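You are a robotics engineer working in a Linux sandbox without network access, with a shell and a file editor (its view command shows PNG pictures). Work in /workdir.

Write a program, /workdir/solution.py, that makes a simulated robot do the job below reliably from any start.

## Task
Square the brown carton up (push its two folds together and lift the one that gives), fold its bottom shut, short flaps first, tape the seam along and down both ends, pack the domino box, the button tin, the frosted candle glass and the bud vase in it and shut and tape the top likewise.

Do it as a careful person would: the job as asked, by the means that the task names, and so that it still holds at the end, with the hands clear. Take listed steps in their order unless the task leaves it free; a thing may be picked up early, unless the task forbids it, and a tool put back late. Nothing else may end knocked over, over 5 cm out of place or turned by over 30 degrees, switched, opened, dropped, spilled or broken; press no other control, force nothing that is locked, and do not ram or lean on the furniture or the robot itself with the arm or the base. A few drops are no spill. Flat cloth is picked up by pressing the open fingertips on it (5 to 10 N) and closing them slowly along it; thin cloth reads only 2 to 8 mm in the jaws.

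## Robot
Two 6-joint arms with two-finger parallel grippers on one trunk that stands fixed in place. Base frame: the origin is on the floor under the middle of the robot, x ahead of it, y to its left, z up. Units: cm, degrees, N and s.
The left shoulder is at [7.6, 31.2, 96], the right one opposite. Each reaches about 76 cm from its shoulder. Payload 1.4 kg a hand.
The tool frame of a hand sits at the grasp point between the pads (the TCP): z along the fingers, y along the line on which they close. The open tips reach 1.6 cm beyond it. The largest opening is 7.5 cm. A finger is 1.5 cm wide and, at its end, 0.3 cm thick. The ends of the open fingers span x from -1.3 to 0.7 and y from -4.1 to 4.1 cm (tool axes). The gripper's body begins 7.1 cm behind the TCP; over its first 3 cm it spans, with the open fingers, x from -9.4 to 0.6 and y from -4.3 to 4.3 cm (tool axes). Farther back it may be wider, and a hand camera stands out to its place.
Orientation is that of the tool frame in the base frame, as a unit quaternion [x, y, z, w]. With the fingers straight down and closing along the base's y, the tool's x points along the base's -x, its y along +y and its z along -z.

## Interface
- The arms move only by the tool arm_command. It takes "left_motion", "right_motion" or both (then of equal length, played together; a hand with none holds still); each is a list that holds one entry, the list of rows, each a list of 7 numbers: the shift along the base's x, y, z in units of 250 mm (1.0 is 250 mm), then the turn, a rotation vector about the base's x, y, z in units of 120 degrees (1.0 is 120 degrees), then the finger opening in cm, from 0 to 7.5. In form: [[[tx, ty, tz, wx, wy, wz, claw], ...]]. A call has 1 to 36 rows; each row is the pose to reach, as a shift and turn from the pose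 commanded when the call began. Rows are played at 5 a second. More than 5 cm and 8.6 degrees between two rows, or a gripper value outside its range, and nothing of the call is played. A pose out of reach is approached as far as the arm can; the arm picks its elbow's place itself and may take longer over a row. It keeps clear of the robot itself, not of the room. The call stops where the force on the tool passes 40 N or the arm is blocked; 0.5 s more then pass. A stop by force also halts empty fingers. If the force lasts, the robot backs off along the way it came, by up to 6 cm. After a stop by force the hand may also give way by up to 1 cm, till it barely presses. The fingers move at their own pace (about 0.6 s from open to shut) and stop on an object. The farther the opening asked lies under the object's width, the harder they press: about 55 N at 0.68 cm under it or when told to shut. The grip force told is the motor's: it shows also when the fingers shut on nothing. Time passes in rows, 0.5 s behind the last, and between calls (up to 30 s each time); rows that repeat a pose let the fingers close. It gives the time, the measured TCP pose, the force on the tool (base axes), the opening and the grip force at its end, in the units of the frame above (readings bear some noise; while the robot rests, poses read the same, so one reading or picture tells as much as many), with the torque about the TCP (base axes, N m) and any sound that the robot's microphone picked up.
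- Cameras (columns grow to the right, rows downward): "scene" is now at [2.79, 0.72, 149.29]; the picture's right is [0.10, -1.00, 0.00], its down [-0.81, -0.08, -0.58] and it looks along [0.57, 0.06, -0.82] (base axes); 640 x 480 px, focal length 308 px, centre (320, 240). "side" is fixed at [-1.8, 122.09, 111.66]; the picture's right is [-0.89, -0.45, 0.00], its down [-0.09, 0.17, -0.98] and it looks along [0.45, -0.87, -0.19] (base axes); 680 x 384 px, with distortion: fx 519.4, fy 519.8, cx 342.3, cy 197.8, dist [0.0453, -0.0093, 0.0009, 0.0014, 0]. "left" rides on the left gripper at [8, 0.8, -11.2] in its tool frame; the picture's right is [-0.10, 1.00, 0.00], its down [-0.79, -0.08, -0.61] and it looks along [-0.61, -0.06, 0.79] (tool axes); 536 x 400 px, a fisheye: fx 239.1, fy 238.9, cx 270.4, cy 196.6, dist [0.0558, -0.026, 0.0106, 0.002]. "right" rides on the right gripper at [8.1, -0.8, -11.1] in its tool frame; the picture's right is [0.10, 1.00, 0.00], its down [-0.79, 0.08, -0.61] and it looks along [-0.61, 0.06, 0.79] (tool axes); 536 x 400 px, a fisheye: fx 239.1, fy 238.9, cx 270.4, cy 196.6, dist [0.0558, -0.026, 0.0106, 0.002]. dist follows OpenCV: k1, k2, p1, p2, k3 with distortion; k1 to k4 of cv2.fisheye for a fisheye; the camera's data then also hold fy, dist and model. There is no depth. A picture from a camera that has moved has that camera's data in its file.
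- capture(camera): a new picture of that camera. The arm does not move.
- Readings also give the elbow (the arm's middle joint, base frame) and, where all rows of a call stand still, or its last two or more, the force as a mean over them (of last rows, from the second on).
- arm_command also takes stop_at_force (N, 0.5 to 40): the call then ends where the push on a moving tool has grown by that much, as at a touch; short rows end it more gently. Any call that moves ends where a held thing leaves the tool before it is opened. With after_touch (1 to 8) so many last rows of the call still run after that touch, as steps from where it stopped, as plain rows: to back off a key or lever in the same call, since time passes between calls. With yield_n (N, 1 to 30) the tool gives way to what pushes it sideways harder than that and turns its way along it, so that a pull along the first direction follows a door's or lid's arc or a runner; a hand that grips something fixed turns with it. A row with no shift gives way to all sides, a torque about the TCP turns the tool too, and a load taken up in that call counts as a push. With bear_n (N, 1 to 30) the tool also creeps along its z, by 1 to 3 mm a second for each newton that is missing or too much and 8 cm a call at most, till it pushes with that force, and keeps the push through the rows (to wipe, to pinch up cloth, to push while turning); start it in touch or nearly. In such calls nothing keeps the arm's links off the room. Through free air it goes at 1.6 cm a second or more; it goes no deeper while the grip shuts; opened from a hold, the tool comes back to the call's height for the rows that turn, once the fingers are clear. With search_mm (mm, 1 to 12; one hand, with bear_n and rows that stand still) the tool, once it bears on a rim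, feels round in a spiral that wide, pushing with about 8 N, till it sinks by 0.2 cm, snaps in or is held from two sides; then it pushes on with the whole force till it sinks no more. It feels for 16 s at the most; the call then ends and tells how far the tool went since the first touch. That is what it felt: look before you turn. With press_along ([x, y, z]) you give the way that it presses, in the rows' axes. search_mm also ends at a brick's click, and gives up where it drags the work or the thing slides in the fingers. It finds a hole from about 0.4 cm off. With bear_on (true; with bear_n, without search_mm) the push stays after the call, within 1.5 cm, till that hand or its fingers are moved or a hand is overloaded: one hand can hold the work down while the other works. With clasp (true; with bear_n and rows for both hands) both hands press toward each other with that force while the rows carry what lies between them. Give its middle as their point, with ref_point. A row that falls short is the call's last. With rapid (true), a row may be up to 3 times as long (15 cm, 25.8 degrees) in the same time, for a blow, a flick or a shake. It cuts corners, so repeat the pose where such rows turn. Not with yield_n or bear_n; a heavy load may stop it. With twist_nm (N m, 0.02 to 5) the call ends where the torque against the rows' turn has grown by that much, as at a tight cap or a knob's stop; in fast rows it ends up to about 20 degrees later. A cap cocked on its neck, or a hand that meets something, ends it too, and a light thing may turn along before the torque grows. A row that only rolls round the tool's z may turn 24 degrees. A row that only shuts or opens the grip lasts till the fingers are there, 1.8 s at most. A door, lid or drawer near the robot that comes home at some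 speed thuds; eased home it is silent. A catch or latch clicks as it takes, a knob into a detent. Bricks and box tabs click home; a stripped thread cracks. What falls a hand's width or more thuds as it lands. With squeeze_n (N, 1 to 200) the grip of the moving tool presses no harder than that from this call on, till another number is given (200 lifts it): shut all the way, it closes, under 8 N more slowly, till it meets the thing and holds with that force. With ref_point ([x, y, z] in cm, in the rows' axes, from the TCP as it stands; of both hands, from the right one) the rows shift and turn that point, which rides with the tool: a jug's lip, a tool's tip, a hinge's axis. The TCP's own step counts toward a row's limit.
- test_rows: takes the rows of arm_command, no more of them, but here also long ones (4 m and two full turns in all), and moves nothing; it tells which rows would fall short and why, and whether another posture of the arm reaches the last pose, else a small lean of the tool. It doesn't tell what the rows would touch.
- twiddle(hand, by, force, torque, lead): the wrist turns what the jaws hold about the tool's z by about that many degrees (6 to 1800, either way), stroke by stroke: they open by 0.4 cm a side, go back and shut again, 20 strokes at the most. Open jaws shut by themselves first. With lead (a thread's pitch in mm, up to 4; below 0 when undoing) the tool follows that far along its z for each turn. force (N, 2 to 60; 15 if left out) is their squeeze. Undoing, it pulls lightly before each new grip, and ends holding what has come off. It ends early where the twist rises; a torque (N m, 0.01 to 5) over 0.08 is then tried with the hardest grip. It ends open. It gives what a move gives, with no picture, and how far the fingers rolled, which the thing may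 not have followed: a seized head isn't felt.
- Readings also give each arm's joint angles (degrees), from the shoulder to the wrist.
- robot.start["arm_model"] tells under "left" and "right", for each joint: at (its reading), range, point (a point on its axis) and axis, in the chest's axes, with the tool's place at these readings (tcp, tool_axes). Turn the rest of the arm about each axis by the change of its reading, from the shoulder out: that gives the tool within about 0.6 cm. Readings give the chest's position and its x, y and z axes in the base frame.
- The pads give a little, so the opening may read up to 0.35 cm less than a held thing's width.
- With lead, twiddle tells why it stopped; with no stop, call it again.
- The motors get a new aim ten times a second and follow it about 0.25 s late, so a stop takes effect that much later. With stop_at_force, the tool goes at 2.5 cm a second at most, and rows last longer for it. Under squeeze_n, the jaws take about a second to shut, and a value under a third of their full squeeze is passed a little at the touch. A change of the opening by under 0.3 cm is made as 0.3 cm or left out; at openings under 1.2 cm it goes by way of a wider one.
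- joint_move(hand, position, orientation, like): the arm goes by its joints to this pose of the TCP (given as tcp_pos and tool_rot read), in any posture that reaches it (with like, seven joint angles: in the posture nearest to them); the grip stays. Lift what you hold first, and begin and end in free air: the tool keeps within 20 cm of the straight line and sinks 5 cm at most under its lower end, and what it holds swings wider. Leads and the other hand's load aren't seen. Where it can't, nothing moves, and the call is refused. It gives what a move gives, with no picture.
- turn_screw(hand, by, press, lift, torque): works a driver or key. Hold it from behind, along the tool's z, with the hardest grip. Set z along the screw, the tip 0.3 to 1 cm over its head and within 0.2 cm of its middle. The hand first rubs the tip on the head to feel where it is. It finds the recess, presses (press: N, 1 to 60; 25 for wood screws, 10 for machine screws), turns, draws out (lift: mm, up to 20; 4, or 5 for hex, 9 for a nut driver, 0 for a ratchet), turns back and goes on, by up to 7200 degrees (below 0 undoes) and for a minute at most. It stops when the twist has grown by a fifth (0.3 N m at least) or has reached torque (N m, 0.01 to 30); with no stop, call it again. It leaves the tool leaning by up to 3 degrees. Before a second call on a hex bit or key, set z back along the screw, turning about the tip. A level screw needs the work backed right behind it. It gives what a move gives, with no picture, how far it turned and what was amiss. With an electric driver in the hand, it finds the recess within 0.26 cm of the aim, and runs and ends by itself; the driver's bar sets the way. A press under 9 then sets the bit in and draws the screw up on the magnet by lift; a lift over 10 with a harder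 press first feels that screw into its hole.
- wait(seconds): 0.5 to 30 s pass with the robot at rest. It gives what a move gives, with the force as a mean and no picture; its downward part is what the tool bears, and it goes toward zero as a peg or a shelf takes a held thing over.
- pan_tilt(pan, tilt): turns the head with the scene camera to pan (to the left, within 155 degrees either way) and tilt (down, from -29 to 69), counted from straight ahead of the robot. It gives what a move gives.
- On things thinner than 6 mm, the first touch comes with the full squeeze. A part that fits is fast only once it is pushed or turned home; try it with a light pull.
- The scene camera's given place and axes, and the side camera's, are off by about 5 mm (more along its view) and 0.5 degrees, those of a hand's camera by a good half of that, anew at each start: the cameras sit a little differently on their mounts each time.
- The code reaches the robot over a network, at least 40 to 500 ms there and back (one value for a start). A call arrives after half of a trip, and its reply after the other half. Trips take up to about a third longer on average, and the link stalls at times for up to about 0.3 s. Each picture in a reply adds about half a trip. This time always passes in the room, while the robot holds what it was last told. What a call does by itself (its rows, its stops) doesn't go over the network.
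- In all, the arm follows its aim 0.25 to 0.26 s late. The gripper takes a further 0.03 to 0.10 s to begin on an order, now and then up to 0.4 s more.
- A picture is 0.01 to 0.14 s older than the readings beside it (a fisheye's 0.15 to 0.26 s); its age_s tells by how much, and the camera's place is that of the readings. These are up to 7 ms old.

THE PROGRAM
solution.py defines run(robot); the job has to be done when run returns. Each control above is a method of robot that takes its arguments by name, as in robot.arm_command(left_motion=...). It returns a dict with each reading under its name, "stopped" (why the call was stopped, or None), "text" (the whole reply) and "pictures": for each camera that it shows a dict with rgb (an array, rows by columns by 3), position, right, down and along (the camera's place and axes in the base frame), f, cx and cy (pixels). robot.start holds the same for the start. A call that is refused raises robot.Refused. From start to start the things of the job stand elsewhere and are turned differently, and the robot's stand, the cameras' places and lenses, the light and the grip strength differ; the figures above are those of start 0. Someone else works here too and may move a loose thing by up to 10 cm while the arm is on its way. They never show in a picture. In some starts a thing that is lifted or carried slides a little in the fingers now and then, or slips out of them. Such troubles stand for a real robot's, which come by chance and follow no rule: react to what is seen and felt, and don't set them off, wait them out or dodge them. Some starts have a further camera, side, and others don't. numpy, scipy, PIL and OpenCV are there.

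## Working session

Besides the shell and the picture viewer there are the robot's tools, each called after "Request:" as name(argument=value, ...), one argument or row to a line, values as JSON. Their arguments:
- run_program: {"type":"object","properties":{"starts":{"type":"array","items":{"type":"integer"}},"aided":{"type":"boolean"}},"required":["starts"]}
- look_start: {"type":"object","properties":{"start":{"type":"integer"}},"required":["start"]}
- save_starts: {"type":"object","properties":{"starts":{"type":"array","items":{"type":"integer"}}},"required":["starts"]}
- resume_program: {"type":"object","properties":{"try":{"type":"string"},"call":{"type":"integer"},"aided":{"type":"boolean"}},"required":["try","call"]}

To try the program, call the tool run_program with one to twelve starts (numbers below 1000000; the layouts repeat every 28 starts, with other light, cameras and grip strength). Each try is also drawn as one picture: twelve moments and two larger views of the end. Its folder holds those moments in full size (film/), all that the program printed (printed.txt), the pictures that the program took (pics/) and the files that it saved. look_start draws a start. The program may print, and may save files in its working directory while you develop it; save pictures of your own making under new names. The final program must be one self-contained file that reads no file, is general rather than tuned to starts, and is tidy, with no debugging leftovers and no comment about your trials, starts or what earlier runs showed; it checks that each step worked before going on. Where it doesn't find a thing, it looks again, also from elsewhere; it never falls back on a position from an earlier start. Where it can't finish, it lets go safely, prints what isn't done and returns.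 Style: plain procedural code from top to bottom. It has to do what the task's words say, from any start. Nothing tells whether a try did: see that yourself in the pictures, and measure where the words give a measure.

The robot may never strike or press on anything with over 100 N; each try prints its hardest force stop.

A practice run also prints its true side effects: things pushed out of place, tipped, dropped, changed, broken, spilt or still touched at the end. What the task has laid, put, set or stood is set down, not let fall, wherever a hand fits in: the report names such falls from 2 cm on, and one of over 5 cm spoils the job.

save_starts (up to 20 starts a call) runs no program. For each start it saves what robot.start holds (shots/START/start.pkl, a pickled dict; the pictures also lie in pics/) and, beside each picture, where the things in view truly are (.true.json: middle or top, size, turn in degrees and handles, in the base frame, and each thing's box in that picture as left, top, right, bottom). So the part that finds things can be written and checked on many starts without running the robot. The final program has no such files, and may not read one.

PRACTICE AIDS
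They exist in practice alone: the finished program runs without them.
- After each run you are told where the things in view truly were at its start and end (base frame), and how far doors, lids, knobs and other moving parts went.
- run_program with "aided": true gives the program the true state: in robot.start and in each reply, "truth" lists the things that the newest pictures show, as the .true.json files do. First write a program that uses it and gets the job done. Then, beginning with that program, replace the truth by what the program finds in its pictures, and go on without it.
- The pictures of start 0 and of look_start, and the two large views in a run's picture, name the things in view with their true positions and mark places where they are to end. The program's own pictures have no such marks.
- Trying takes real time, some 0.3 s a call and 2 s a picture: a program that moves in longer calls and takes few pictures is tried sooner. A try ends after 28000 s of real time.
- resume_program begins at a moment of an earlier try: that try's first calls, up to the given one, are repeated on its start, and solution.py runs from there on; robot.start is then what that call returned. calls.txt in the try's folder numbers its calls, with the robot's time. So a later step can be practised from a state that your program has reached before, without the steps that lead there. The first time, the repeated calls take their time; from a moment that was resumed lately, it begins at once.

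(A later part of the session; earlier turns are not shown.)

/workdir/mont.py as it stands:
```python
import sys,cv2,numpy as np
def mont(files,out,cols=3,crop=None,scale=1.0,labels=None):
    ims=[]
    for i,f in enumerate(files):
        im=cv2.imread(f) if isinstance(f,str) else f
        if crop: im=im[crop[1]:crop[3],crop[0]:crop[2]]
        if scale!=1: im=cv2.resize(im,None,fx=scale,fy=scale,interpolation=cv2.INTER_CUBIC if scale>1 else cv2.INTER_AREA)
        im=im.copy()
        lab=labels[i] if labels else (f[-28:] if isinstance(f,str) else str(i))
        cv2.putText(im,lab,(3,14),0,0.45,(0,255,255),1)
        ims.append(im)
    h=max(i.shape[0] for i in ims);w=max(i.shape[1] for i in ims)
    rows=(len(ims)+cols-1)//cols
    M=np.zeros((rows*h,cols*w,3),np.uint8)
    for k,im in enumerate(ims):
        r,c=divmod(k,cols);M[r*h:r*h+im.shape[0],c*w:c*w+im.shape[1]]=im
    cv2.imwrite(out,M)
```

View /workdir/v/m0.png

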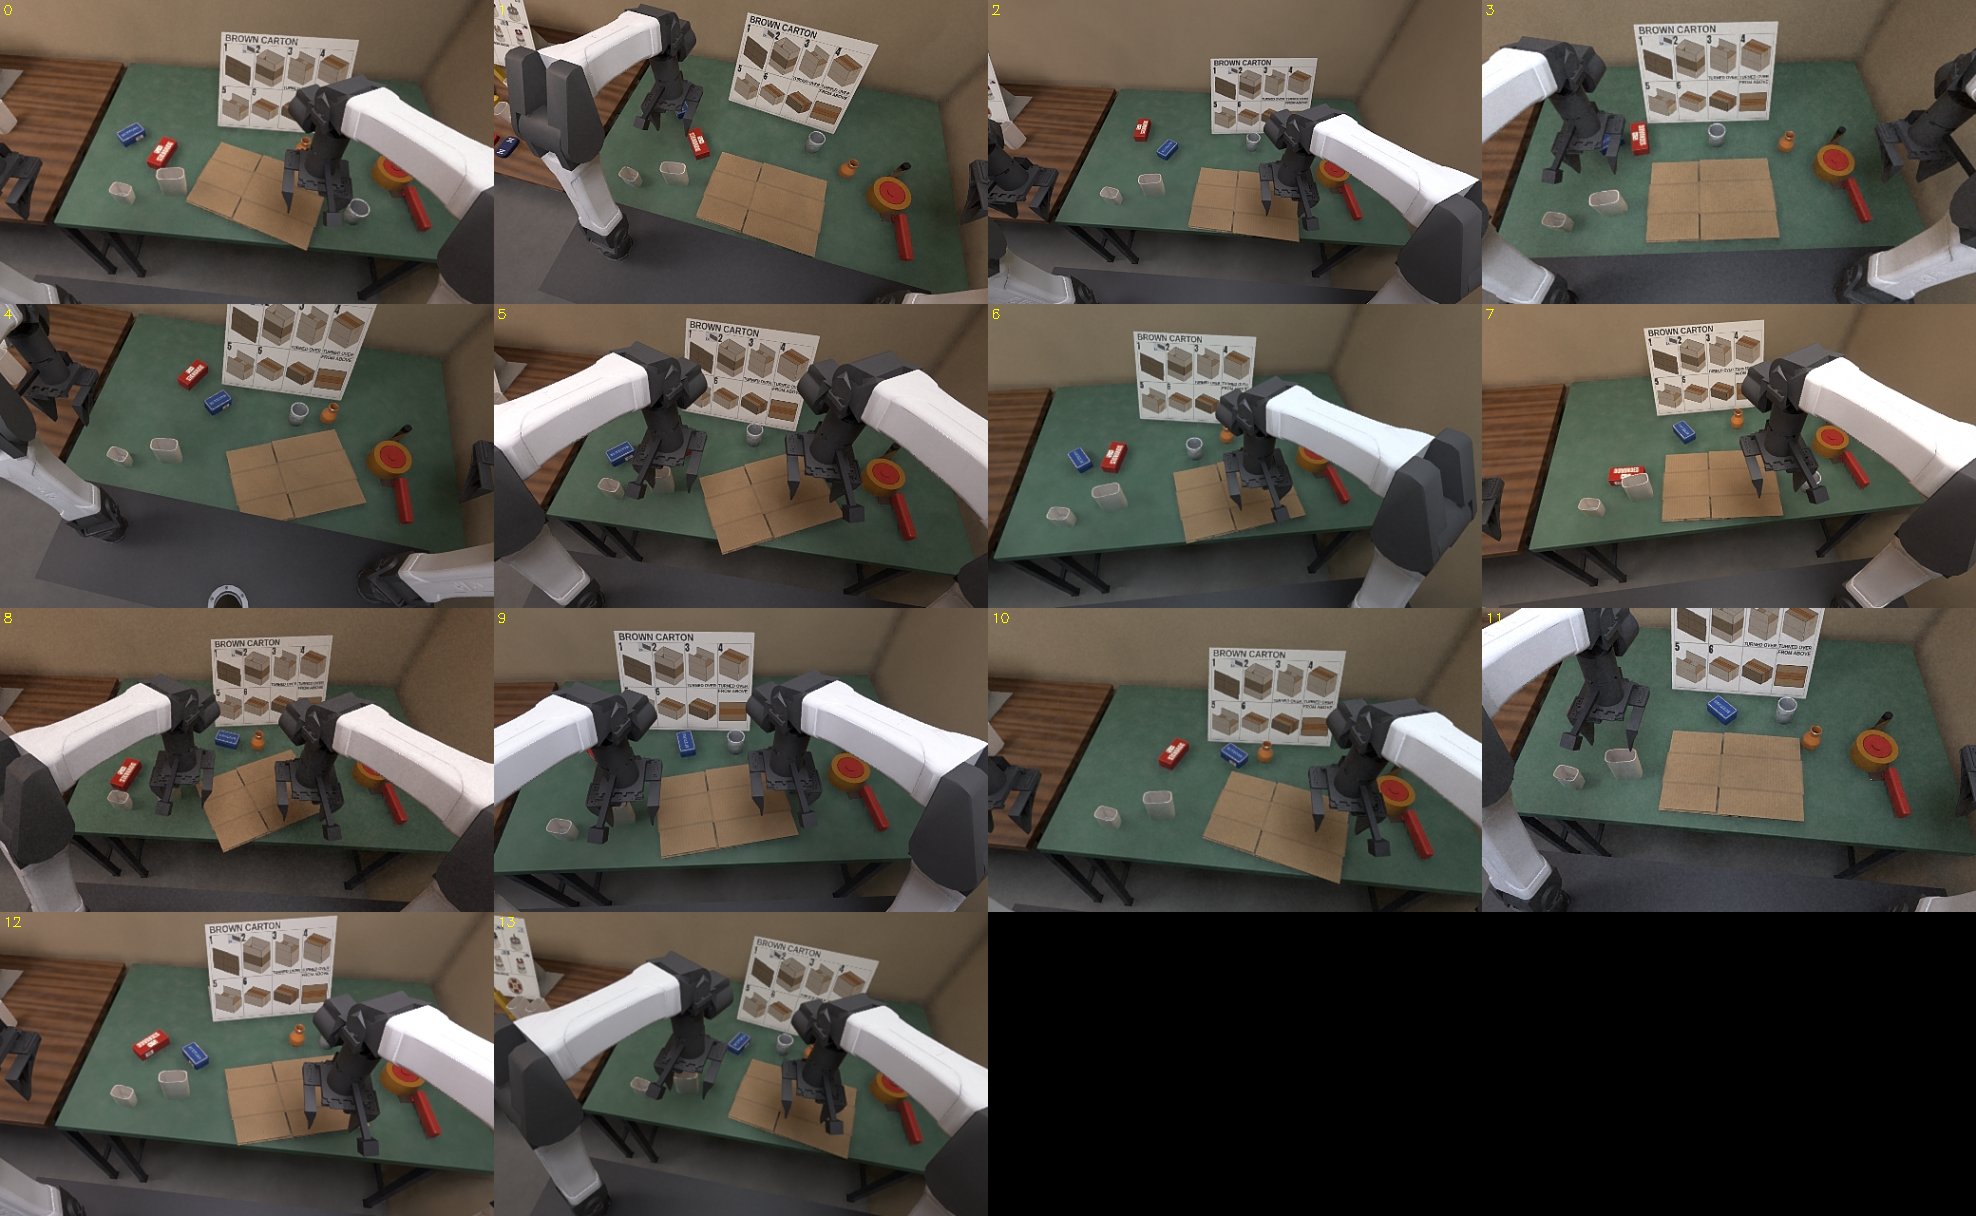

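View /workdir/v/m1.png

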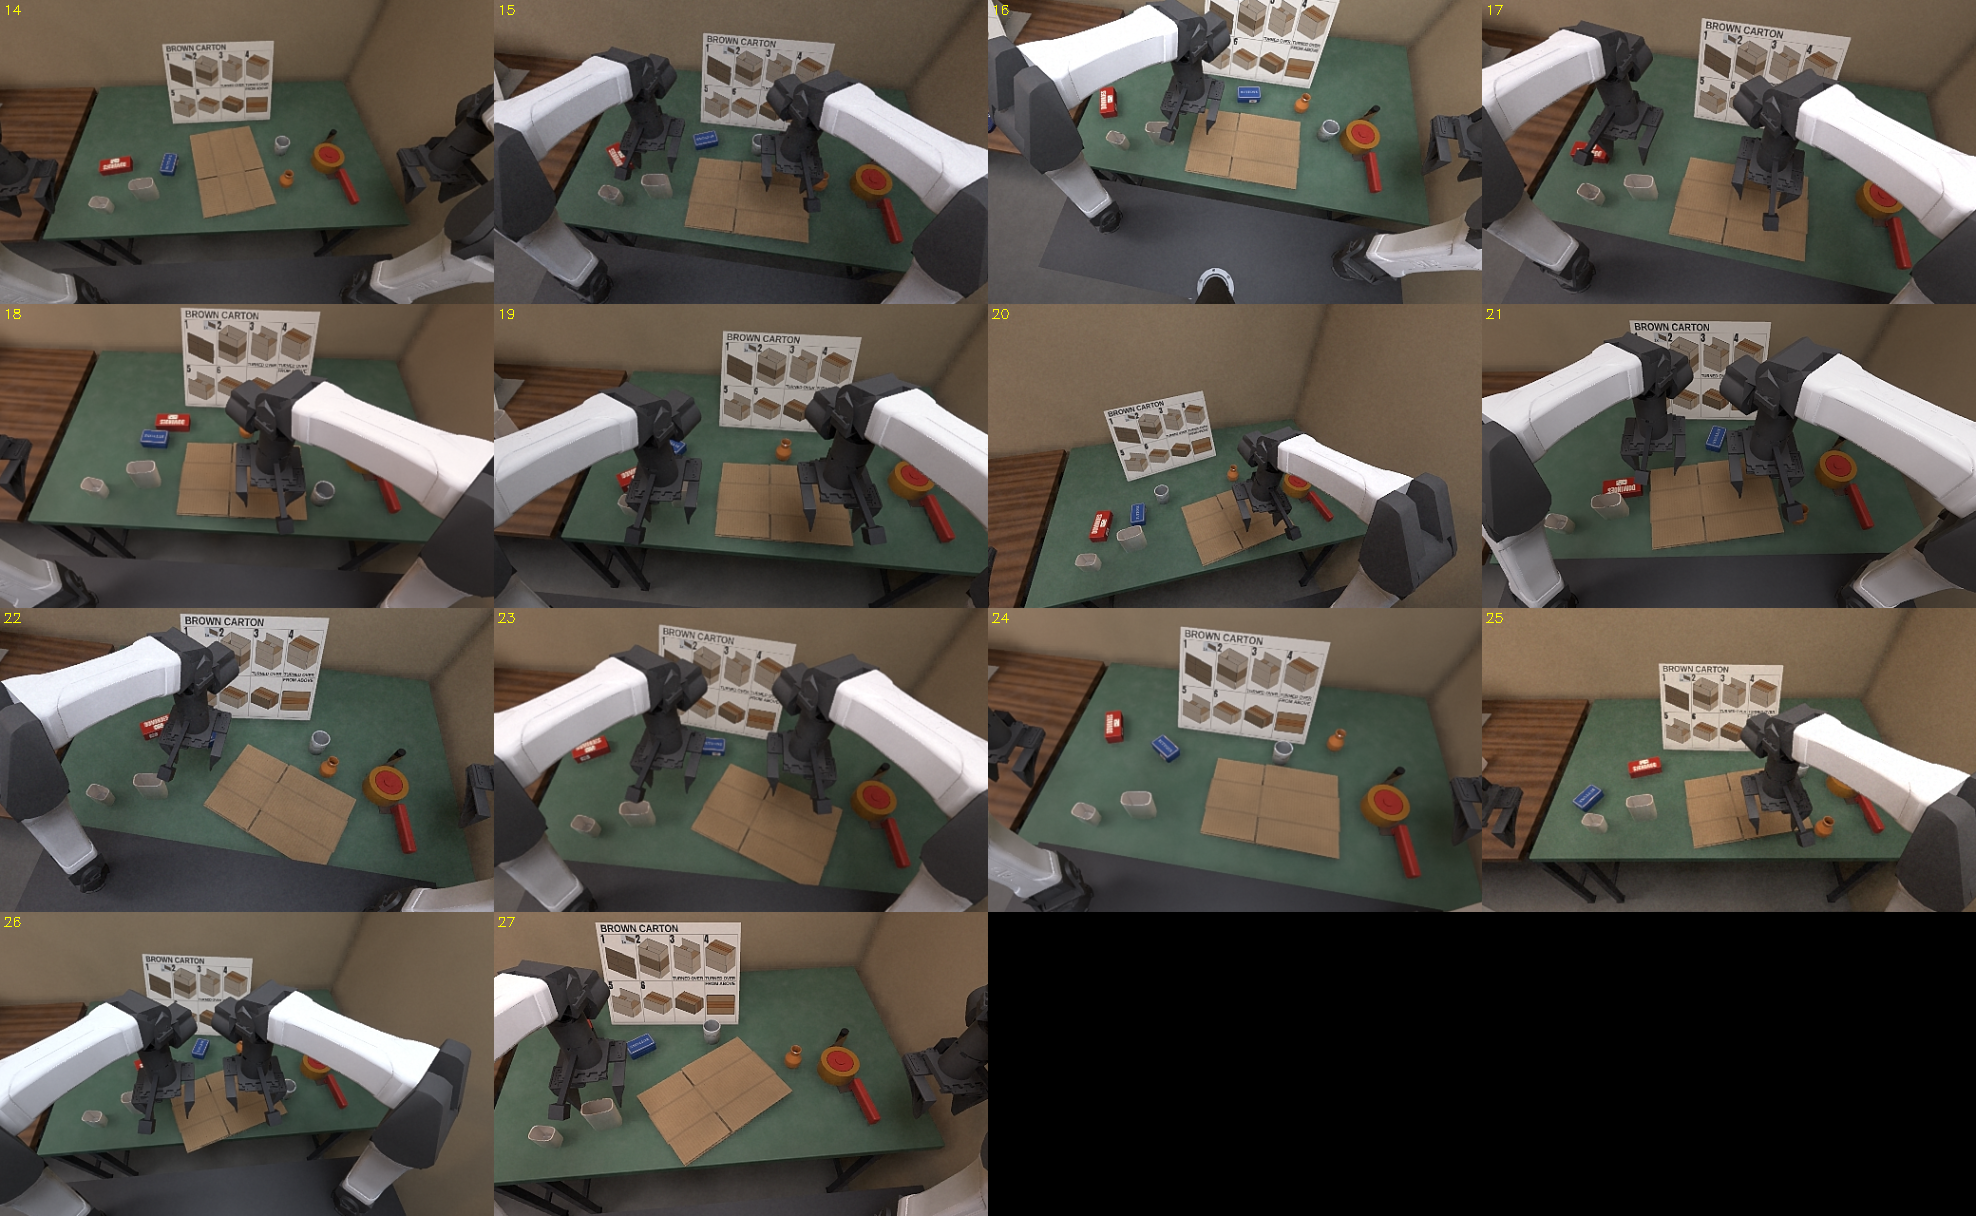

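```bash
cd /workdir; python3 - <<'E'
import json
for i in [3,14]:
    T={}
    for c in ['scene','left','right','side']:
        for t in json.load(open(f'/workdir/shots/{i}/pics/000_{c}.true.json'))['things']:
            t.pop('box',None);T[t['name']]=t
    for n in sorted(T): 
        if 'carton' in n or 'gun' in n: print(T[n])
    print()
names=set()
for i in range(28):
    for c in ['scene','left','right','side']:
        for t in json.load(open(f'/workdir/shots/{i}/pics/000_{c}.true.json'))['things']: names.add(t['name'])
print(names)
E
cat > solution.py <<'E'
import numpy as np
def run(robot):
    print(robot.start['text'])
    print([a for a in dir(robot) if not a.startswith('_')])
E
```

```text
{'name': 'brown carton', 'centre': [34.5, 5.5, 74.2], 'size': [22.0, 10.1, 0.4], 'yaw': -90.0, 'tilt': 0, 'foot_top_z': [74.0, 74.3]}
{'name': 'brown carton front bottom flap', 'centre': [25.6, 5.5, 74.2], 'handles': [[22.6, 9.1, 74.2]], 'moves': 'turns', 'axis': [0.0, 1.0, 0.0], 'pivot': [29.4, 5.5, 74.2], 'now': 0.0, 'shut_open': [90.0, 0.0]}
{'name': 'brown carton front top flap', 'centre': [43.4, 5.5, 74.2], 'handles': [[46.4, 5.5, 74.2]], 'moves': 'turns', 'axis': [0.0, -1.0, 0.0], 'pivot': [39.6, 5.5, 74.2], 'now': 0.0, 'shut_open': [90.0, 0.0]}
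{'name': 'brown carton inside', 'top': [30.0, 5.5, 81.8], 'size': [20.8, 13.8], 'yaw': -90.0}
{'name': 'brown carton left bottom flap', 'centre': [26.0, 9.0, 74.8], 'handles': [[23.0, 6.6, 74.9]], 'moves': 'turns', 'axis': [0.0, -1.0, 0.03], 'pivot': [29.8, 9.0, 74.8], 'now': 0.0, 'shut_open': [90.0, 0.0]}
{'name': 'brown carton left top flap', 'centre': [43.0, 9.0, 74.8], 'handles': [[46.0, 9.0, 74.8]], 'moves': 'turns', 'axis': [0.0, 1.0, -0.03], 'pivot': [39.2, 9.0, 74.8], 'now': 0.0, 'shut_open': [90.0, 0.0]}
{'name': 'brown carton left wall', 'centre': [34.5, 9.0, 74.8], 'moves': 'turns', 'axis': [-1.0, 0.0, 0.0], 'pivot': [34.5, 1.5, 74.9], 'now': 2.0, 'shut_open': [90.0, 0.0]}
{'name': 'brown carton right bottom flap', 'centre': [26.0, -13.0, 74.4], 'handles': [[23.0, -10.6, 74.4]], 'moves': 'turns', 'axis': [0.0, 1.0, -0.03], 'pivot': [29.8, -13.0, 74.4], 'now': -0.0, 'shut_open': [90.0, 0.0]}
{'name': 'brown carton right wall', 'centre': [34.5, -13.0, 74.4], 'moves': 'turns', 'axis': [-1.0, 0.0, 0.0], 'pivot': [34.5, -5.5, 74.3], 'now': 2.0, 'shut_open': [90.0, 0.0]}
{'name': 'red tape gun', 'centre': [39.9, -40.8, 76.9], 'size': [30.7, 12.5, 5.8], 'yaw': 6.0, 'tilt': 0, 'foot_top_z': [74.0, 79.8], 'handles': [[30.7, -43.5, 76.9]]}

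{'name': 'brown carton', 'centre': [45.3, -4.1, 74.2], 'size': [22.0, 10.1, 0.4], 'yaw': 10.0, 'tilt': 0, 'foot_top_z': [74.0, 74.3]}
{'name': 'brown carton inside', 'top': [46.1, -8.4, 81.8], 'size': [20.8, 13.8], 'yaw': 10.0}
{'name': 'red tape gun', 'centre': [49.9, -40.8, 76.9], 'size': [30.7, 12.5, 5.8], 'yaw': 6.0, 'tilt': 0, 'foot_top_z': [74.0, 79.8], 'handles': [[40.7, -43.5, 76.9]]}

{'brown carton back wall', 'brown carton right bottom flap', 'red tape gun', 'brown carton back bottom flap', 'brown carton', 'tall shaker', 'brown carton right wall', 'brown carton inside', 'bud vase', 'short shaker', 'brown carton front bottom flap', 'brown carton left bottom flap', 'brown carton right top flap', 'domino box', 'brown carton left wall', 'button tin', 'brown carton front top flap', 'frosted candle glass', 'brown carton left top flap', 'brown carton back top flap'}
```

```bash
cd /workdir; cat > solution.py <<'E'
import numpy as np, os, time
from scipy.spatial.transform import Rotation as Rot
def run(robot):
    print([a for a in dir(robot) if not a.startswith('_')], os.getcwd(), os.listdir('.'))
    S=robot.start
    cmd={h:[np.array(S[h+'_tcp_pos']),Rot.from_quat(S[h+'_tool_rot'])] for h in ('left','right')}
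    def go(h,p,R,g=7.5):
        p0,R0=cmd[h]; d=np.array(p)-p0; w=(R*R0.inv()).as_rotvec(degrees=True)
        n=int(max(np.linalg.norm(d)/4,np.linalg.norm(w)/8))+1
        rows=[[*(d*k/n/25),*(w*k/n/120),g] for k in range(1,n+1)]
        t=time.time()
        r=robot.arm_command(**{h+'_motion':[rows]})
        cmd[h]=[np.array(p,float),R]
        print(r['text']); print(list(r.keys()),list(r.get('pictures',{}).keys()),time.time()-t)
        return r
    D=Rot.from_quat([0,1,0,0])
    go('left',[45,0,95],Rot.from_euler('y',-25,degrees=True)*D)
    r=robot.capture(camera='left'); print(r['text'])
    go('left',[52,0,90],Rot.from_euler('y',-25,degrees=True)*D)
    r=robot.capture(camera='left')
    go('left',[35,35,100],D)
    for p in ([40,-40,92],[48,-38,87],[55,-38,87],[33,-43,86]):
        go('right',p,D)
        robot.capture(camera='right')
    print(robot.test_rows(right_motion=[[[3,0,0,0,0,0,7.5]]])['text'])
    print(robot.pan_tilt(pan=-40,tilt=54)['text'])
    print(robot.wait(seconds=1)['text'])
E
```

```text
(no output)
```

Request:
run_program(
  starts=[3],
  aided=true,
)

```text
start 3: the program ran to its end; ended at 16 s after 16 calls; force stops 0; side effects: none; picture: runs/003_start3/film.png
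truly, at the start (base frame, cm): brown carton middle [34.5, 5.5, 74.2], turned -90.0 degrees; domino box middle [55.8, 20.7, 75.7], turned -171.0 degrees; brown carton inside top [30.0, 5.5, 81.8], turned -90.0 degrees; button tin middle [54.7, 30.5, 75.7], turned 125.0 degrees; frosted candle glass middle [54.8, -4.5, 77.2], turned -79.0 degrees; bud vase middle [51.6, -26.7, 77.6], turned -38.0 degrees; tall shaker middle [31.5, 26.0, 78.7], turned -81.0 degrees; red tape gun middle [39.9, -40.8, 76.9], turned 6.0 degrees; brown carton left wall middle [34.5, 9.0, 74.8], turned to 2.0 degrees (shut 90.0, open 0.0); short shaker middle [27.5, 40.0, 76.7], turned -101.0 degrees; brown carton left bottom flap middle [26.0, 9.0, 74.8], turned to 0.0 degrees (shut 90.0, open 0.0); brown carton left top flap middle [43.0, 9.0, 74.8], turned to 0.0 degrees (shut 90.0, open 0.0); brown carton front bottom flap middle [25.6, 5.5, 74.2], turned to 0.0 degrees (shut 90.0, open 0.0); brown carton front top flap middle [43.4, 5.5, 74.2], turned to 0.0 degrees (shut 90.0, open 0.0); brown carton right bottom flap middle [26.0, -13.0, 74.4], turned to -0.0 degrees (shut 90.0, open 0.0); brown carton right wall middle [34.5, -13.0, 74.4], turned to 2.0 degrees (shut 90.0, open 0.0)
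truly, at the end (base frame, cm): domino box middle [55.8, 20.7, 75.7], turned -171.0 degrees; brown carton inside top [30.0, 5.5, 81.8], turned -90.0 degrees; button tin middle [54.7, 30.5, 75.7], turned 125.0 degrees; frosted candle glass middle [54.8, -4.5, 77.2], turned -79.0 degrees; bud vase middle [51.6, -26.7, 77.6], turned -38.0 degrees; red tape gun middle [39.9, -40.8, 76.9], turned 6.0 degrees; tall shaker middle [31.5, 26.0, 78.7], turned -81.0 degrees; short shaker middle [27.5, 40.0, 76.7], turned -101.0 degrees; brown carton right wall middle [34.5, -13.0, 74.4], turned to 2.0 degrees (shut 90.0, open 0.0); brown carton right bottom flap middle [26.0, -13.0, 74.4], turned to -0.0 degrees (shut 90.0, open 0.0); brown carton right top flap middle [43.0, -13.0, 74.4], turned to -0.0 degrees (shut 90.0, open 0.0); brown carton back wall middle [34.5, -9.5, 75.1], turned to 178.0 degrees (shut 90.0, open 0.0); brown carton back bottom flap middle [25.6, -9.5, 75.1], turned to 0.0 degrees (shut 90.0, open 0.0); brown carton left wall middle [34.5, 9.0, 74.8], turned to 2.0 degrees (shut 90.0, open 0.0); brown carton left top flap middle [43.0, 9.0, 74.8], turned to 0.0 degrees (shut 90.0, open 0.0); brown carton back top flap middle [43.4, -9.5, 75.1], turned to 0.0 degrees (shut 90.0, open 0.0)
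truly, parts that move: brown carton left wall turns from 90 (shut) to 0 (open) degrees: 2 at the start, 2 to 2 on the way, 2 at the end; brown carton left bottom flap turns from 90 (shut) to 0 (open) degrees: 0 at the start, 0 to 0 on the way, 0 at the end; brown carton left top flap turns from 90 (shut) to 0 (open) degrees: 0 at the start, 0 to 0 on the way, 0 at the end; brown carton front bottom flap turns from 90 (shut) to 0 (open) degrees: 0 at the start, 0 to 0 on the way, 0 at the end; brown carton front top flap turns from 90 (shut) to 0 (open) degrees: 0 at the start, 0 to 0 on the way, 0 at the end; brown carton right bottom flap turns from 90 (shut) to 0 (open) degrees: -0 at the start, -0 to -0 on the way, -0 at the end; brown carton right wall turns from 90 (shut) to 0 (open) degrees: 2 at the start, 2 to 2 on the way, 2 at the end; brown carton back top flap turns from 90 (shut) to 0 (open) degrees: 0 at the start, 0 to 0 on the way, 0 at the end
ht_gripper_width: 7.51
right_gripper_force: 0.1
right_joint angles: [-24.0, 15.4, 0.0, 114.4, 51.7, 90.5, -22.8]
right_elbow: [14.21, -33.71, 121.5]
right joints allow a turn about the tool's z of: [150.0, -90.0]
chest position: [-0.02, -0.01, 96.02]
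chest axes: [[1.0, 0.0, 0.0], [0.0, 1.0, 0.0], [0.0, 0.0, 1.0]]
head pan, tilt: [-2.0, 60.8]
['stopped', 'text', 'time', 'left_tcp_pos', 'left_tool_rot', 'left_force', 'left_moment', 'left_gripper_width', 'left_gripper_force', 'left_joint angles', 'left_elbow', 'right_tcp_pos', 'right_tool_rot', 'right_force', 'right_moment', 'right_gripper_width', 'right_gripper_force', 'right_joint angles', 'right_elbow', "right joints allow a turn about the tool's z of", 'chest position', 'chest axes', 'head pan, tilt', 'truth', 'pictures'] [] 1.150611162185669
right hand would fall short: row 1 (row 1: joint 4 at its end (1 is at the shoulder); short by 53.0 cm and 0.0 degrees; no clear posture reaches the last pose from here)
time: 14.2
left_tcp_pos: [35.1, 35.13, 99.51]
left_tool_rot: [-0.004, 1.0, 0.003, -0.004]
left_force: [2.7, 0.0, 0.9]
left_moment: [0.02, -0.02, 0.08]
left_gripper_width: 7.51
left_gripper_force: 0.1
left_joint angles: [-8.6, 15.3, 0.0, 83.9, 81.3, 90.4, -8.2]
left_elbow: [14.9, 31.29, 121.49]
right_tcp_pos: [30.09, -42.81, 86.22]
right_tool_rot: [0.004, 1.0, -0.002, -0.008]
right_force: [3.5, -0.3, 0.3]
right_moment: [-0.02, 0.03, -0.02]
right_gripper_width: 7.51
right_gripper_force: 0.1
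right_joint angles: [-24.0, 15.4, 0.0, 114.9, 50.4, 90.5, -23.5]
right_elbow: [14.21, -33.71, 121.5]
chest position: [-0.02, -0.01, 96.02]
chest axes: [[1.0, 0.0, 0.0], [0.0, 1.0, 0.0], [0.0, 0.0, 1.0]]
head pan, tilt: [-40.0, 54.0]
time: 15.8
left_tcp_pos: [35.1, 35.13, 99.52]
left_tool_rot: [-0.004, 1.0, 0.003, -0.004]
left_force: [3.4, 0.2, 1.8]
left_mean force: [3.35, 0.57, 0.67]
left_moment: [0.0, 0.0, 0.06]
left_gripper_width: 7.51
left_gripper_force: 0.0
left_joint angles: [-8.6, 15.3, 0.0, 83.9, 81.3, 90.4, -8.2]
left_elbow: [14.82, 31.28, 121.5]
right_tcp_pos: [30.08, -42.81, 86.21]
right_tool_rot: [0.004, 1.0, -0.002, -0.008]
right_force: [3.3, -0.7, 0.0]
right_mean force: [3.26, -0.8, -0.26]
right_moment: [-0.05, 0.03, -0.01]
right_gripper_width: 7.51
right_gripper_force: 0.0
right_joint angles: [-24.0, 15.4, 0.0, 115.0, 50.4, 90.5, -23.5]
right_elbow: [14.21, -33.71, 121.5]
chest position: [-0.02, -0.01, 96.02]
chest axes: [[1.0, 0.0, 0.0], [0.0, 1.0, 0.0], [0.0, 0.0, 1.0]]
head pan, tilt: [-40.0, 54.0]
```

```bash
cd /workdir; ls runs/003_start3 runs/003_start3/*/; head -c 3800 runs/003_start3/printed.txt; cat runs/003_start3/calls.txt | cut -c1-200; cat runs/003_start3/pics/002_left.true.json | head -c 600
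```

```text
runs/003_start3:
calls.txt
film
film.png
pics
printed.txt
solution.py

runs/003_start3/film/:
00_0s.png
01_0s.png
02_6s.png
03_6s.png
04_6s.png
05_6s.png
06_12s.png
07_12s.png
08_12s.png
09_12s.png
10_16s.png
11_16s.png

runs/003_start3/pics/:
000_left.json
000_left.png
000_right.json
000_right.png
000_scene.json
000_scene.png
000_side.json
000_side.png
002_left.json
002_left.png
004_left.json
004_left.png
008_right.json
008_right.png
010_right.json
010_right.png
012_right.json
012_right.png
015_right.json
015_right.png
['Refused', 'start'] /workdir/runs/003_start3 ['.link', 'solution.py', 'printed.txt', 'pics']
time: 2.0
left_tcp_pos: [44.52, 0.14, 95.14]
left_tool_rot: [0.009, 0.978, -0.008, 0.21]
left_force: [-4.8, 4.3, -2.1]
left_moment: [0.03, 0.03, -0.06]
left_gripper_width: 7.51
left_gripper_force: 0.0
left_joint angles: [39.6, 39.6, 0.0, 58.0, 62.7, 104.3, 36.1]
left_elbow: [20.52, 18.01, 116.38]
right_tcp_pos: [27.96, -43.53, 97.01]
right_tool_rot: [0.005, 1.0, -0.004, -0.006]
right_force: [-1.5, 0.5, 0.0]
right_moment: [0.0, -0.02, 0.0]
right_gripper_width: 7.51
right_gripper_force: 0.1
right_joint angles: [-26.9, 5.8, 0.0, 100.9, 73.8, 90.7, -26.3]
right_elbow: [10.2, -32.11, 122.3]
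left joints allow a turn about the tool's z of: [160.0, -80.0]
chest position: [-0.02, -0.01, 96.02]
chest axes: [[1.0, 0.0, 0.0], [0.0, 1.0, 0.0], [0.0, 0.0, 1.0]]
head pan, tilt: [-2.0, 60.8]
['stopped', 'text', 'time', 'left_tcp_pos', 'left_tool_rot', 'left_force', 'left_moment', 'left_gripper_width', 'left_gripper_force', 'left_joint angles', 'left_elbow', 'right_tcp_pos', 'right_tool_rot', 'right_force', 'right_moment', 'right_gripper_width', 'right_gripper_force', 'right_joint angles', 'right_elbow', "left joints allow a turn about the tool's z of", 'chest position', 'chest axes', 'head pan, tilt', 'truth', 'pictures'] [] 1.4012203216552734
taken
time: 3.4
left_tcp_pos: [52.57, -0.39, 90.4]
left_tool_rot: [-0.008, 0.973, -0.006, 0.23]
left_force: [-5.4, 4.2, -2.7]
left_moment: [-0.01, -0.07, 0.05]
left_gripper_width: 7.51
left_gripper_force: 0.1
left_joint angles: [35.0, 60.6, 0.0, 31.4, 65.3, 104.5, 33.1]
left_elbow: [26.5, 15.61, 109.01]
right_tcp_pos: [27.97, -43.52, 97.01]
right_tool_rot: [0.005, 1.0, -0.004, -0.006]
right_force: [1.3, 0.5, -0.3]
right_moment: [0.04, 0.02, 0.01]
right_gripper_width: 7.51
right_gripper_force: 0.0
right_joint angles: [-26.9, 5.8, 0.0, 100.9, 73.8, 90.7, -26.3]
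right_elbow: [10.2, -32.11, 122.3]
left joints allow a turn about the tool's z of: [10.0, -80.0]
chest position: [-0.01, -0.01, 96.02]
chest axes: [[1.0, 0.0, -0.0001], [0.0, 1.0, 0.0], [0.0001, 0.0, 1.0]]
head pan, tilt: [-2.0, 60.8]
['stopped', 'text', 'time', 'left_tcp_pos', 'left_tool_rot', 'left_force', 'left_moment', 'left_gripper_width', 'left_gripper_force', 'left_joint angles', 'left_elbow', 'right_tcp_pos', 'right_tool_rot', 'right_force', 'right_moment', 'right_gripper_width', 'right_gripper_force', 'right_joint angles', 'right_elbow', "left joints allow a turn about the tool's z of", 'chest position', 'chest axes', 'head pan, tilt', 'truth', 'pictures'] [] 0.8046829700469971
time: 6.4
left_tcp_pos: [35.38, 35.08, 99.44]
left_tool_rot: [-0.012, 1.0, 0.004, 0.0]
left_force: [3.9, 0.4, 1.5]
left_moment: [0.02, -0.04, 0.05]
left_gripper_width: 7.51
left_gripper_force: 0.0
left_joint angles: [-8.5, 15.4, 0.0, 83.8, 80.7, 90.5, -7.1]
left_elbow: [14.9, 31.29, 121.49]
right_tcp_pos: [27.97, -43.52, 97.01]
right_tool_rot: [0.005, 1.0, -0.004, -0.006]
right_force: [0.1, -0.1, 0.3]
right_moment: [-0.01, 0.0, 0.0]
right_gripper_width: 7.51
right_gripper_force: 0.1
right_joint angles: [-26.9, 5.8, 0.0, 100.9, 73.8, 90.7, -26.3]
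right_elbow: [10.2, -32.11, 122.3]
left joints allow a turn about the tool's z of: [110.0, -130.0]
chest position: [-0.02, -0.01, 96.02]
chest axes: [[1.0, 0.0, 0.0], [0.0, 1.0, 0.0], [0.0, 0.0, 1.0]]
head pan, tilt: [-2.0, 60.8]
['stopped', 'text', 'time', 'left_tcp_pos', 'left_tool_rot', 'left_force', 'left_moment', 'left_gripper_width', 'left_gripper_force', 'left_joint angles', 'left_elbow', 'right_tcp_pos', 'right_tool_rot', 'right_force', 'right_moment', 'right_gripper_width', 'right_gripper_force', 'right_joint angles', 'right_elbow', "left joints allow a turn about the tool's z of", 'chest position', 'chest axes', 'head pan, til1 2.0 s arm_command
2 2.1 s capture
3 3.4 s arm_command
4 3.5 s capture
5 6.4 s arm_command
6 7.8 s arm_command
7 7.9 s capture
8 9.2 s arm_command
9 9.3 s capture
10 10.3 s arm_command
11 10.4 s capture
12 12.3 s arm_command
13 12.4 s capture
14 12.6 s test_rows
15 14.2 s pan_tilt
16 15.8 s waitcat: runs/003_start3/pics/002_left.true.json: No such file or directory
```

View /workdir/runs/003_start3/film.png

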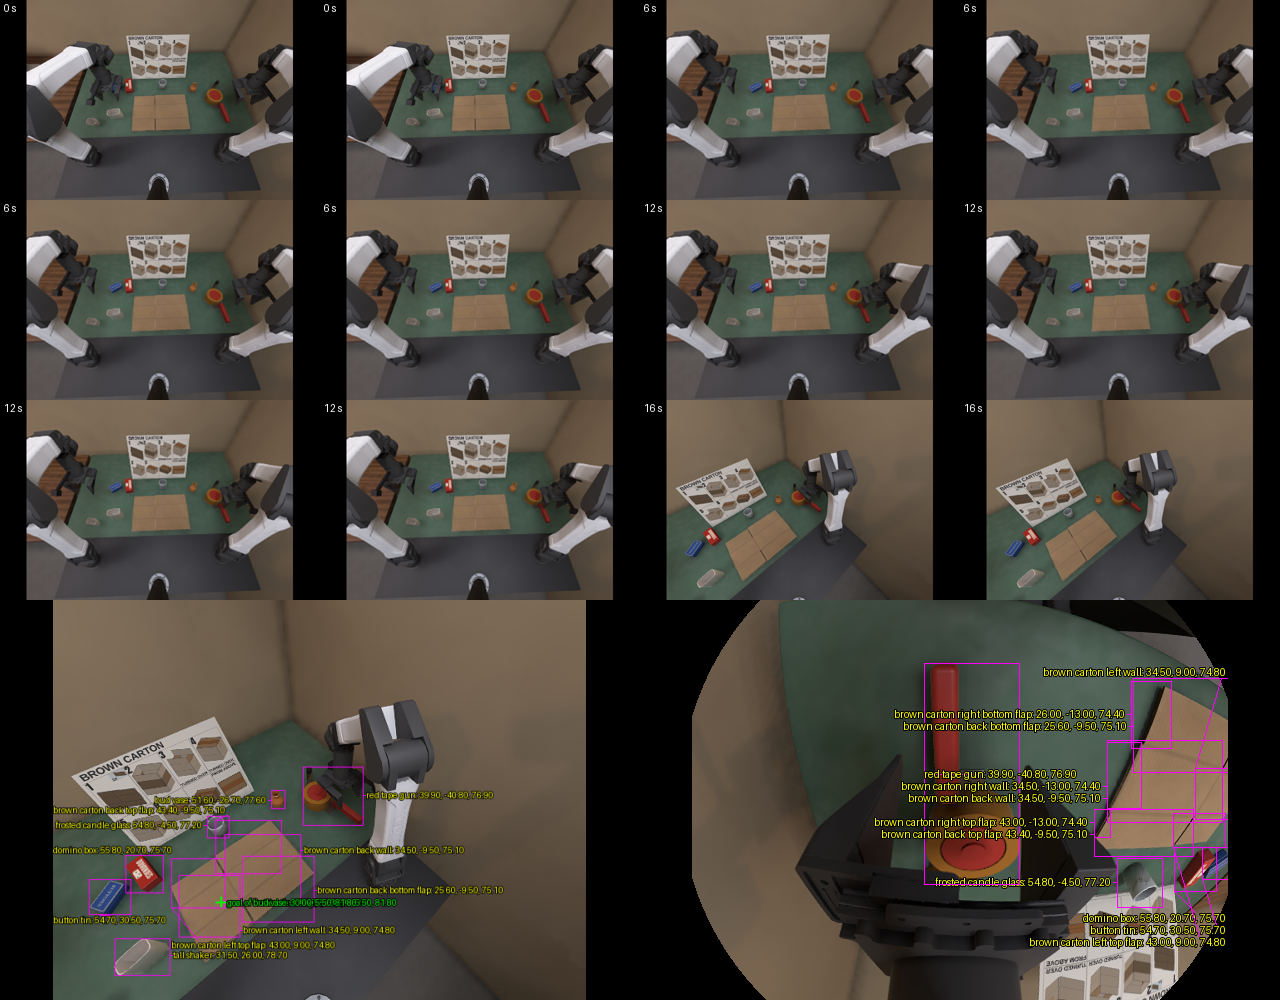

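```bash
cd /workdir; python3 -c "
from mont import *
import glob
fs=sorted(glob.glob('runs/003_start3/pics/0*png'))[4:]
mont([cv2.imread(f)[::-1,::-1] for f in fs],'v/a.png',cols=3,scale=1.2,labels=[f[-14:] for f in fs])
"; grep -A3 'right_tcp_pos' runs/003_start3/printed.txt | grep -E 'pos|rot' | head -16
```

```text
right_tcp_pos: [27.96, -43.53, 97.01]
right_tool_rot: [0.005, 1.0, -0.004, -0.006]
['stopped', 'text', 'time', 'left_tcp_pos', 'left_tool_rot', 'left_force', 'left_moment', 'left_gripper_width', 'left_gripper_force', 'left_joint angles', 'left_elbow', 'right_tcp_pos', 'right_tool_rot', 'right_force', 'right_moment', 'right_gripper_width', 'right_gripper_force', 'right_joint angles', 'right_elbow', "left joints allow a turn about the tool's z of", 'chest position', 'chest axes', 'head pan, tilt', 'truth', 'pictures'] [] 1.4012203216552734
left_tcp_pos: [52.57, -0.39, 90.4]
right_tcp_pos: [27.97, -43.52, 97.01]
right_tool_rot: [0.005, 1.0, -0.004, -0.006]
['stopped', 'text', 'time', 'left_tcp_pos', 'left_tool_rot', 'left_force', 'left_moment', 'left_gripper_width', 'left_gripper_force', 'left_joint angles', 'left_elbow', 'right_tcp_pos', 'right_tool_rot', 'right_force', 'right_moment', 'right_gripper_width', 'right_gripper_force', 'right_joint angles', 'right_elbow', "left joints allow a turn about the tool's z of", 'chest position', 'chest axes', 'head pan, tilt', 'truth', 'pictures'] [] 0.8046829700469971
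left_tcp_pos: [35.38, 35.08, 99.44]
left_tool_rot: [-0.012, 1.0, 0.004, 0.0]
right_tcp_pos: [27.97, -43.52, 97.01]
right_tool_rot: [0.005, 1.0, -0.004, -0.006]
['stopped', 'text', 'time', 'left_tcp_pos', 'left_tool_rot', 'left_force', 'left_moment', 'left_gripper_width', 'left_gripper_force', 'left_joint angles', 'left_elbow', 'right_tcp_pos', 'right_tool_rot', 'right_force', 'right_moment', 'right_gripper_width', 'right_gripper_force', 'right_joint angles', 'right_elbow', "left joints allow a turn about the tool's z of", 'chest position', 'chest axes', 'head pan, tilt', 'truth', 'pictures'] [] 1.6156785488128662
left_tcp_pos: [35.15, 35.15, 99.49]
left_tool_rot: [-0.004, 1.0, 0.003, -0.004]
right_tcp_pos: [39.64, -40.26, 92.07]
right_tool_rot: [-0.006, 1.0, -0.003, -0.003]
```

View /workdir/v/a.png

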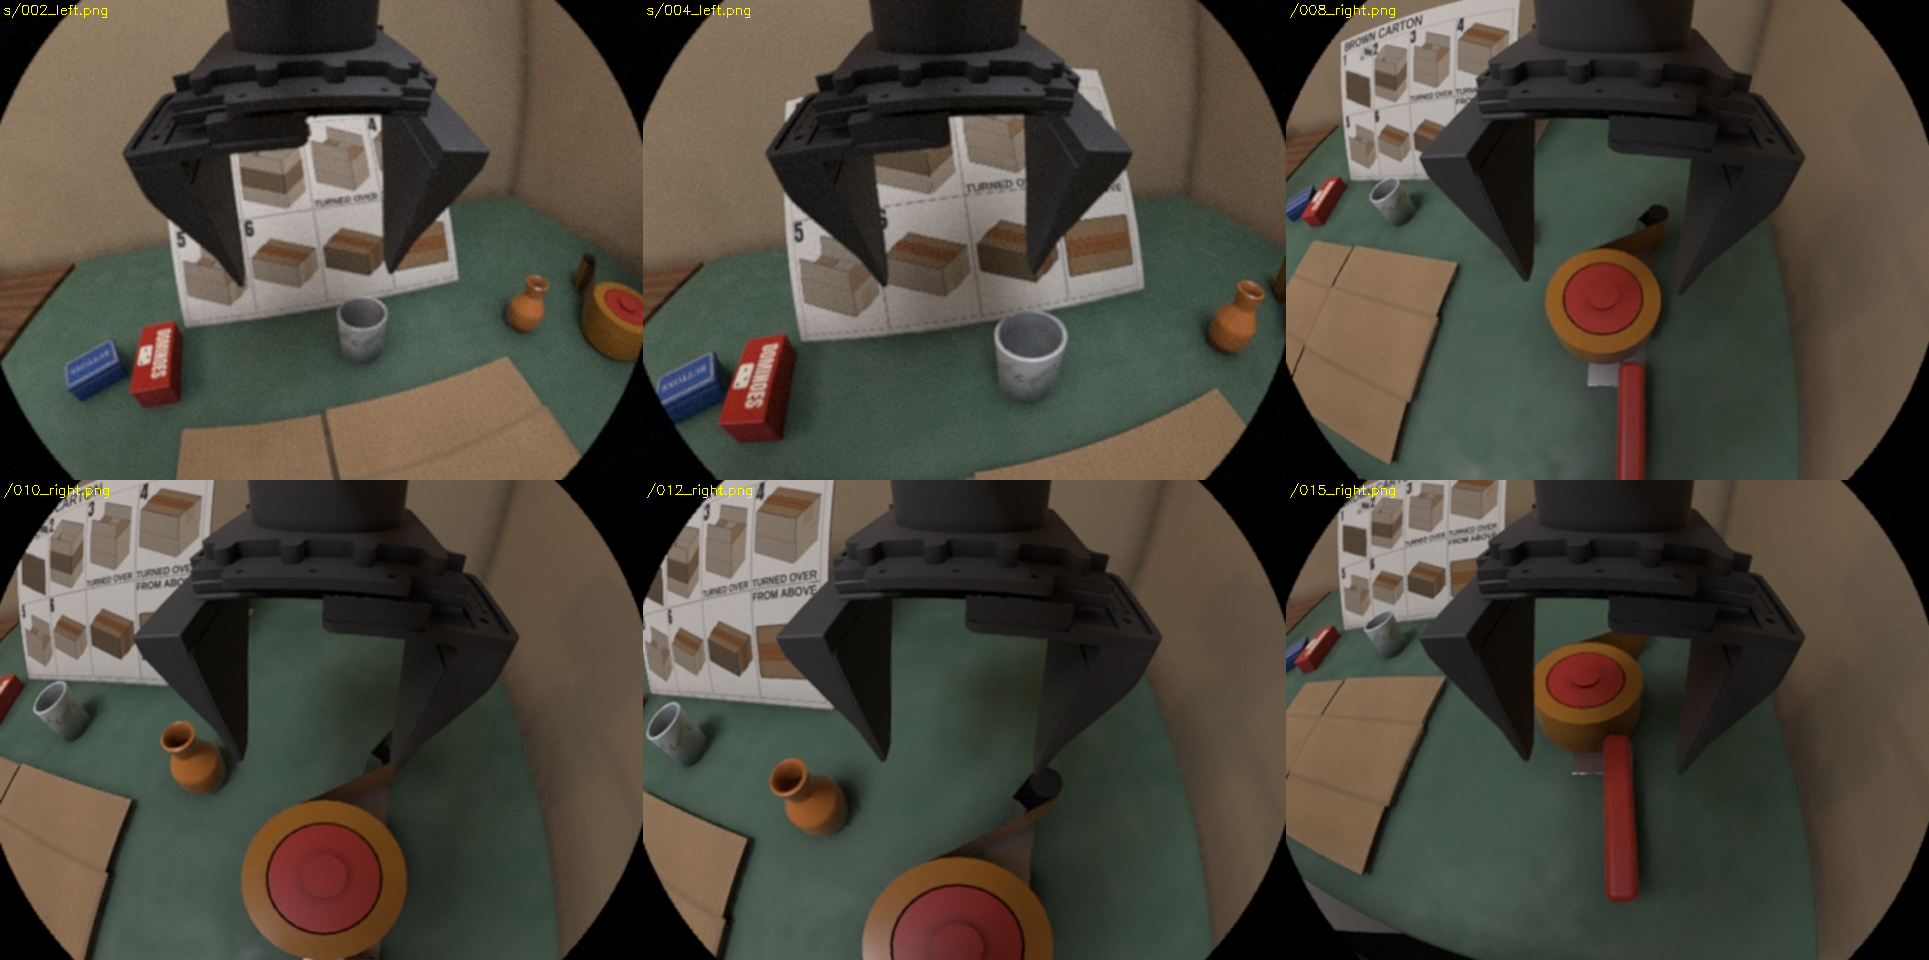

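```bash
cd /workdir; mkdir -p dev; cat > dev/kin.py <<'E'
import numpy as np, cv2
from scipy.spatial.transform import Rotation as Rot

X, Y, Z = np.eye(3)
SIDE = {'left': 1.0, 'right': -1.0}
DOWN = np.diag([-1.0, 1.0, -1.0])


def vec(*a):
    return np.array(a, float)


def unit(v):
    return np.asarray(v, float) / np.linalg.norm(v)


def rot(axis, deg):
    return Rot.from_rotvec(unit(axis) * deg, degrees=True).as_matrix()


def rotvec(R):
    return Rot.from_matrix(R).as_rotvec(degrees=True)


def frame(z, x):
    """Tool axes with the fingers along z and the camera side as near to x as may be."""
    z = unit(z)
    x = unit(np.asarray(x, float) - z * np.dot(x, z))
    return np.column_stack([x, np.cross(z, x), z])
E
python3 - <<'E'
import pickle,numpy as np,sys
sys.path.insert(0,'/workdir/dev')
from kin import *
for s in [0,3,7,20]:
  d=pickle.load(open(f'/workdir/shots/{s}/start.pkl','rb'))
  for h in ('left','right'):
    m=d['arm_model'][h]
    P=np.array(m['point']);A=np.array(m['axis']);q=np.array(m['at']);t=np.array(m['tcp']);R=np.array(m['tool_axes'])
    # bring to the reference pose
    ref=np.array([0,0,0,90,90,90,0.])
    for j in range(7):
        if j==2: continue
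        Q=rot(A[j],ref[j]-q[j]);p=P[j].copy()
        P[j+1:]=(P[j+1:]-p)@Q.T+p;A[j+1:]=A[j+1:]@Q.T;t=Q@(t-p)+p;R=R@Q.T
    if s==0: print(h);print(np.round(P,2));print(np.round(A,3))
    print(np.round(t,2),np.round(R,3).tolist(),d['chest position'])
  for c in d['pictures']:
    p=d['pictures'][c];print('   ',c,p['rgb'].shape,p['f'],p['cx'],p['cy'],p.get('dist'),p['position'] if c in('scene','side') else '')
    if c in('left','right'):
        R=Rot.from_quat(d[c+'_tool_rot']).as_matrix();print('     ',np.round(R.T@(p['position']-d[c+'_tcp_pos']),2),np.round(R.T@p['along'],3),np.round(R.T@p['right'],3))
E
```

```text
left
[[ 6.   30.   -4.09]
 [ 8.   30.    0.  ]
 [ 8.   30.    0.  ]
 [ 8.   30.   26.4 ]
 [32.49 30.   32.4 ]
 [36.45 29.99 25.  ]
 [32.5  30.   21.47]]
[[ 0.  0. -1.]
 [ 0.  1.  0.]
 [ 0.  0.  0.]
 [ 0.  1. -0.]
 [ 0.  1.  0.]
 [ 1. -0.  0.]
 [-0. -0.  1.]]
[28.1  30.    8.37] [[-1.0, 0.0, 0.0], [0.0, 1.0, 0.0], [0.0, 0.0, -1.0]] [0.01, -0.01, 96.01]
right
[[  6.   -30.    -4.09]
 [  8.   -30.    -0.  ]
 [  8.   -30.    -0.  ]
 [  8.01 -30.    26.4 ]
 [ 32.5  -29.99  32.4 ]
 [ 36.45 -30.    24.99]
 [ 32.5  -30.01  21.47]]
[[ 0.  0.  1.]
 [ 0.  1.  0.]
 [ 0.  0.  0.]
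 [ 0.  1.  0.]
 [ 0.  1.  0.]
 [-1.  0.  0.]
 [-0. -0. -1.]]
[ 28.1  -30.     8.37] [[-1.0, 0.0, 0.0], [0.0, 1.0, -0.0], [-0.0, -0.0, -1.0]] [0.01, -0.01, 96.01]
    scene (480, 640, 3) 308.0 320.0 240.0 None [  2.79   0.72 149.29]
    right (400, 536, 3) 239.1 270.4 196.6 [ 0.0558 -0.026   0.0106  0.002 ] 
      [  8.02  -0.76 -11.12] [-0.609  0.062  0.791] [ 0.097  0.995 -0.003]
    left (400, 536, 3) 239.1 270.4 196.6 [ 0.0558 -0.026   0.0106  0.002 ] 
      [  7.99   0.75 -11.09] [-0.608 -0.058  0.792] [-0.098  0.995 -0.002]
    side (384, 680, 3) 519.4 342.3 197.8 [ 0.0453 -0.0093  0.0009  0.0014  0.    ] [ -1.8  122.09 111.66]
[28.1  30.    8.36] [[-1.0, 0.0, 0.0], [0.0, 1.0, -0.0], [-0.0, -0.0, -1.0]] [-0.02, -0.01, 96.02]
[ 28.11 -30.     8.37] [[-1.0, -0.0, -0.0], [0.0, 1.0, 0.0], [0.0, 0.0, -1.0]] [-0.02, -0.01, 96.02]
    scene (480, 640, 3) 284.4 320.0 240.0 None [  2.14  -0.23 148.55]
    right (400, 536, 3) 239.1 270.4 196.6 [ 0.0558 -0.026   0.0106  0.002 ] 
      [  8.02  -0.86 -11.16] [-0.608  0.059  0.792] [ 0.097  0.995 -0.   ]
    left (400, 536, 3) 239.1 270.4 196.6 [ 0.0558 -0.026   0.0106  0.002 ] 
      [  8.     0.77 -11.1 ] [-0.607 -0.06   0.792] [-0.097  0.995  0.   ]
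    side (384, 680, 3) 441.2 342.3 197.8 [ 0.0453 -0.0093  0.0009  0.0014  0.    ] [ 17.96 -25.55 182.81]
[28.1  30.    8.37] [[-1.0, 0.0, -0.0], [0.0, 1.0, -0.0], [0.0, 0.0, -1.0]] [-0.01, 0.01, 96.01]
[ 28.1  -30.     8.37] [[-1.0, -0.0, 0.0], [-0.0, 1.0, -0.0], [-0.0, -0.0, -1.0]] [-0.01, 0.01, 96.01]
    scene (480, 640, 3) 281.8 320.0 240.0 None [  2.58  -0.9  149.07]
    right (400, 536, 3) 239.1 270.4 196.6 [ 0.0558 -0.026   0.0106  0.002 ] 
      [  7.87  -0.74 -11.03] [-0.609  0.062  0.79 ] [ 0.097  0.995 -0.002]
    left (400, 536, 3) 239.1 270.4 196.6 [ 0.0558 -0.026   0.0106  0.002 ] 
      [  7.98   0.78 -11.07] [-0.609 -0.061  0.791] [-0.099  0.995  0.   ]
    side (384, 680, 3) 519.4 342.3 197.8 [ 0.0453 -0.0093  0.0009  0.0014  0.    ] [ -6.94 114.42 112.87]
[28.1  30.    8.38] [[-1.0, 0.0, -0.0], [0.0, 1.0, -0.0], [0.0, -0.0, -1.0]] [-0.01, -0.0, 95.99]
[ 28.11 -29.99   8.37] [[-1.0, -0.0, 0.0], [-0.0, 1.0, 0.0], [0.0, 0.0, -1.0]] [-0.01, -0.0, 95.99]
    scene (480, 640, 3) 247.2 320.0 240.0 None [  3.42  -1.83 150.4 ]
    right (400, 536, 3) 239.1 270.4 196.6 [ 0.0558 -0.026   0.0106  0.002 ] 
      [  8.07  -0.79 -11.17] [-0.609  0.059  0.791] [ 0.096  0.995 -0.   ]
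    left (400, 536, 3) 239.1 270.4 196.6 [ 0.0558 -0.026   0.0106  0.002 ] 
      [  8.03   0.78 -11.06] [-0.61  -0.059  0.791] [-0.099  0.995 -0.002]
    side (384, 680, 3) 519.4 342.3 197.8 [ 0.0453 -0.0093  0.0009  0.0014  0.    ] [-36.63 143.33 122.9 ]
```

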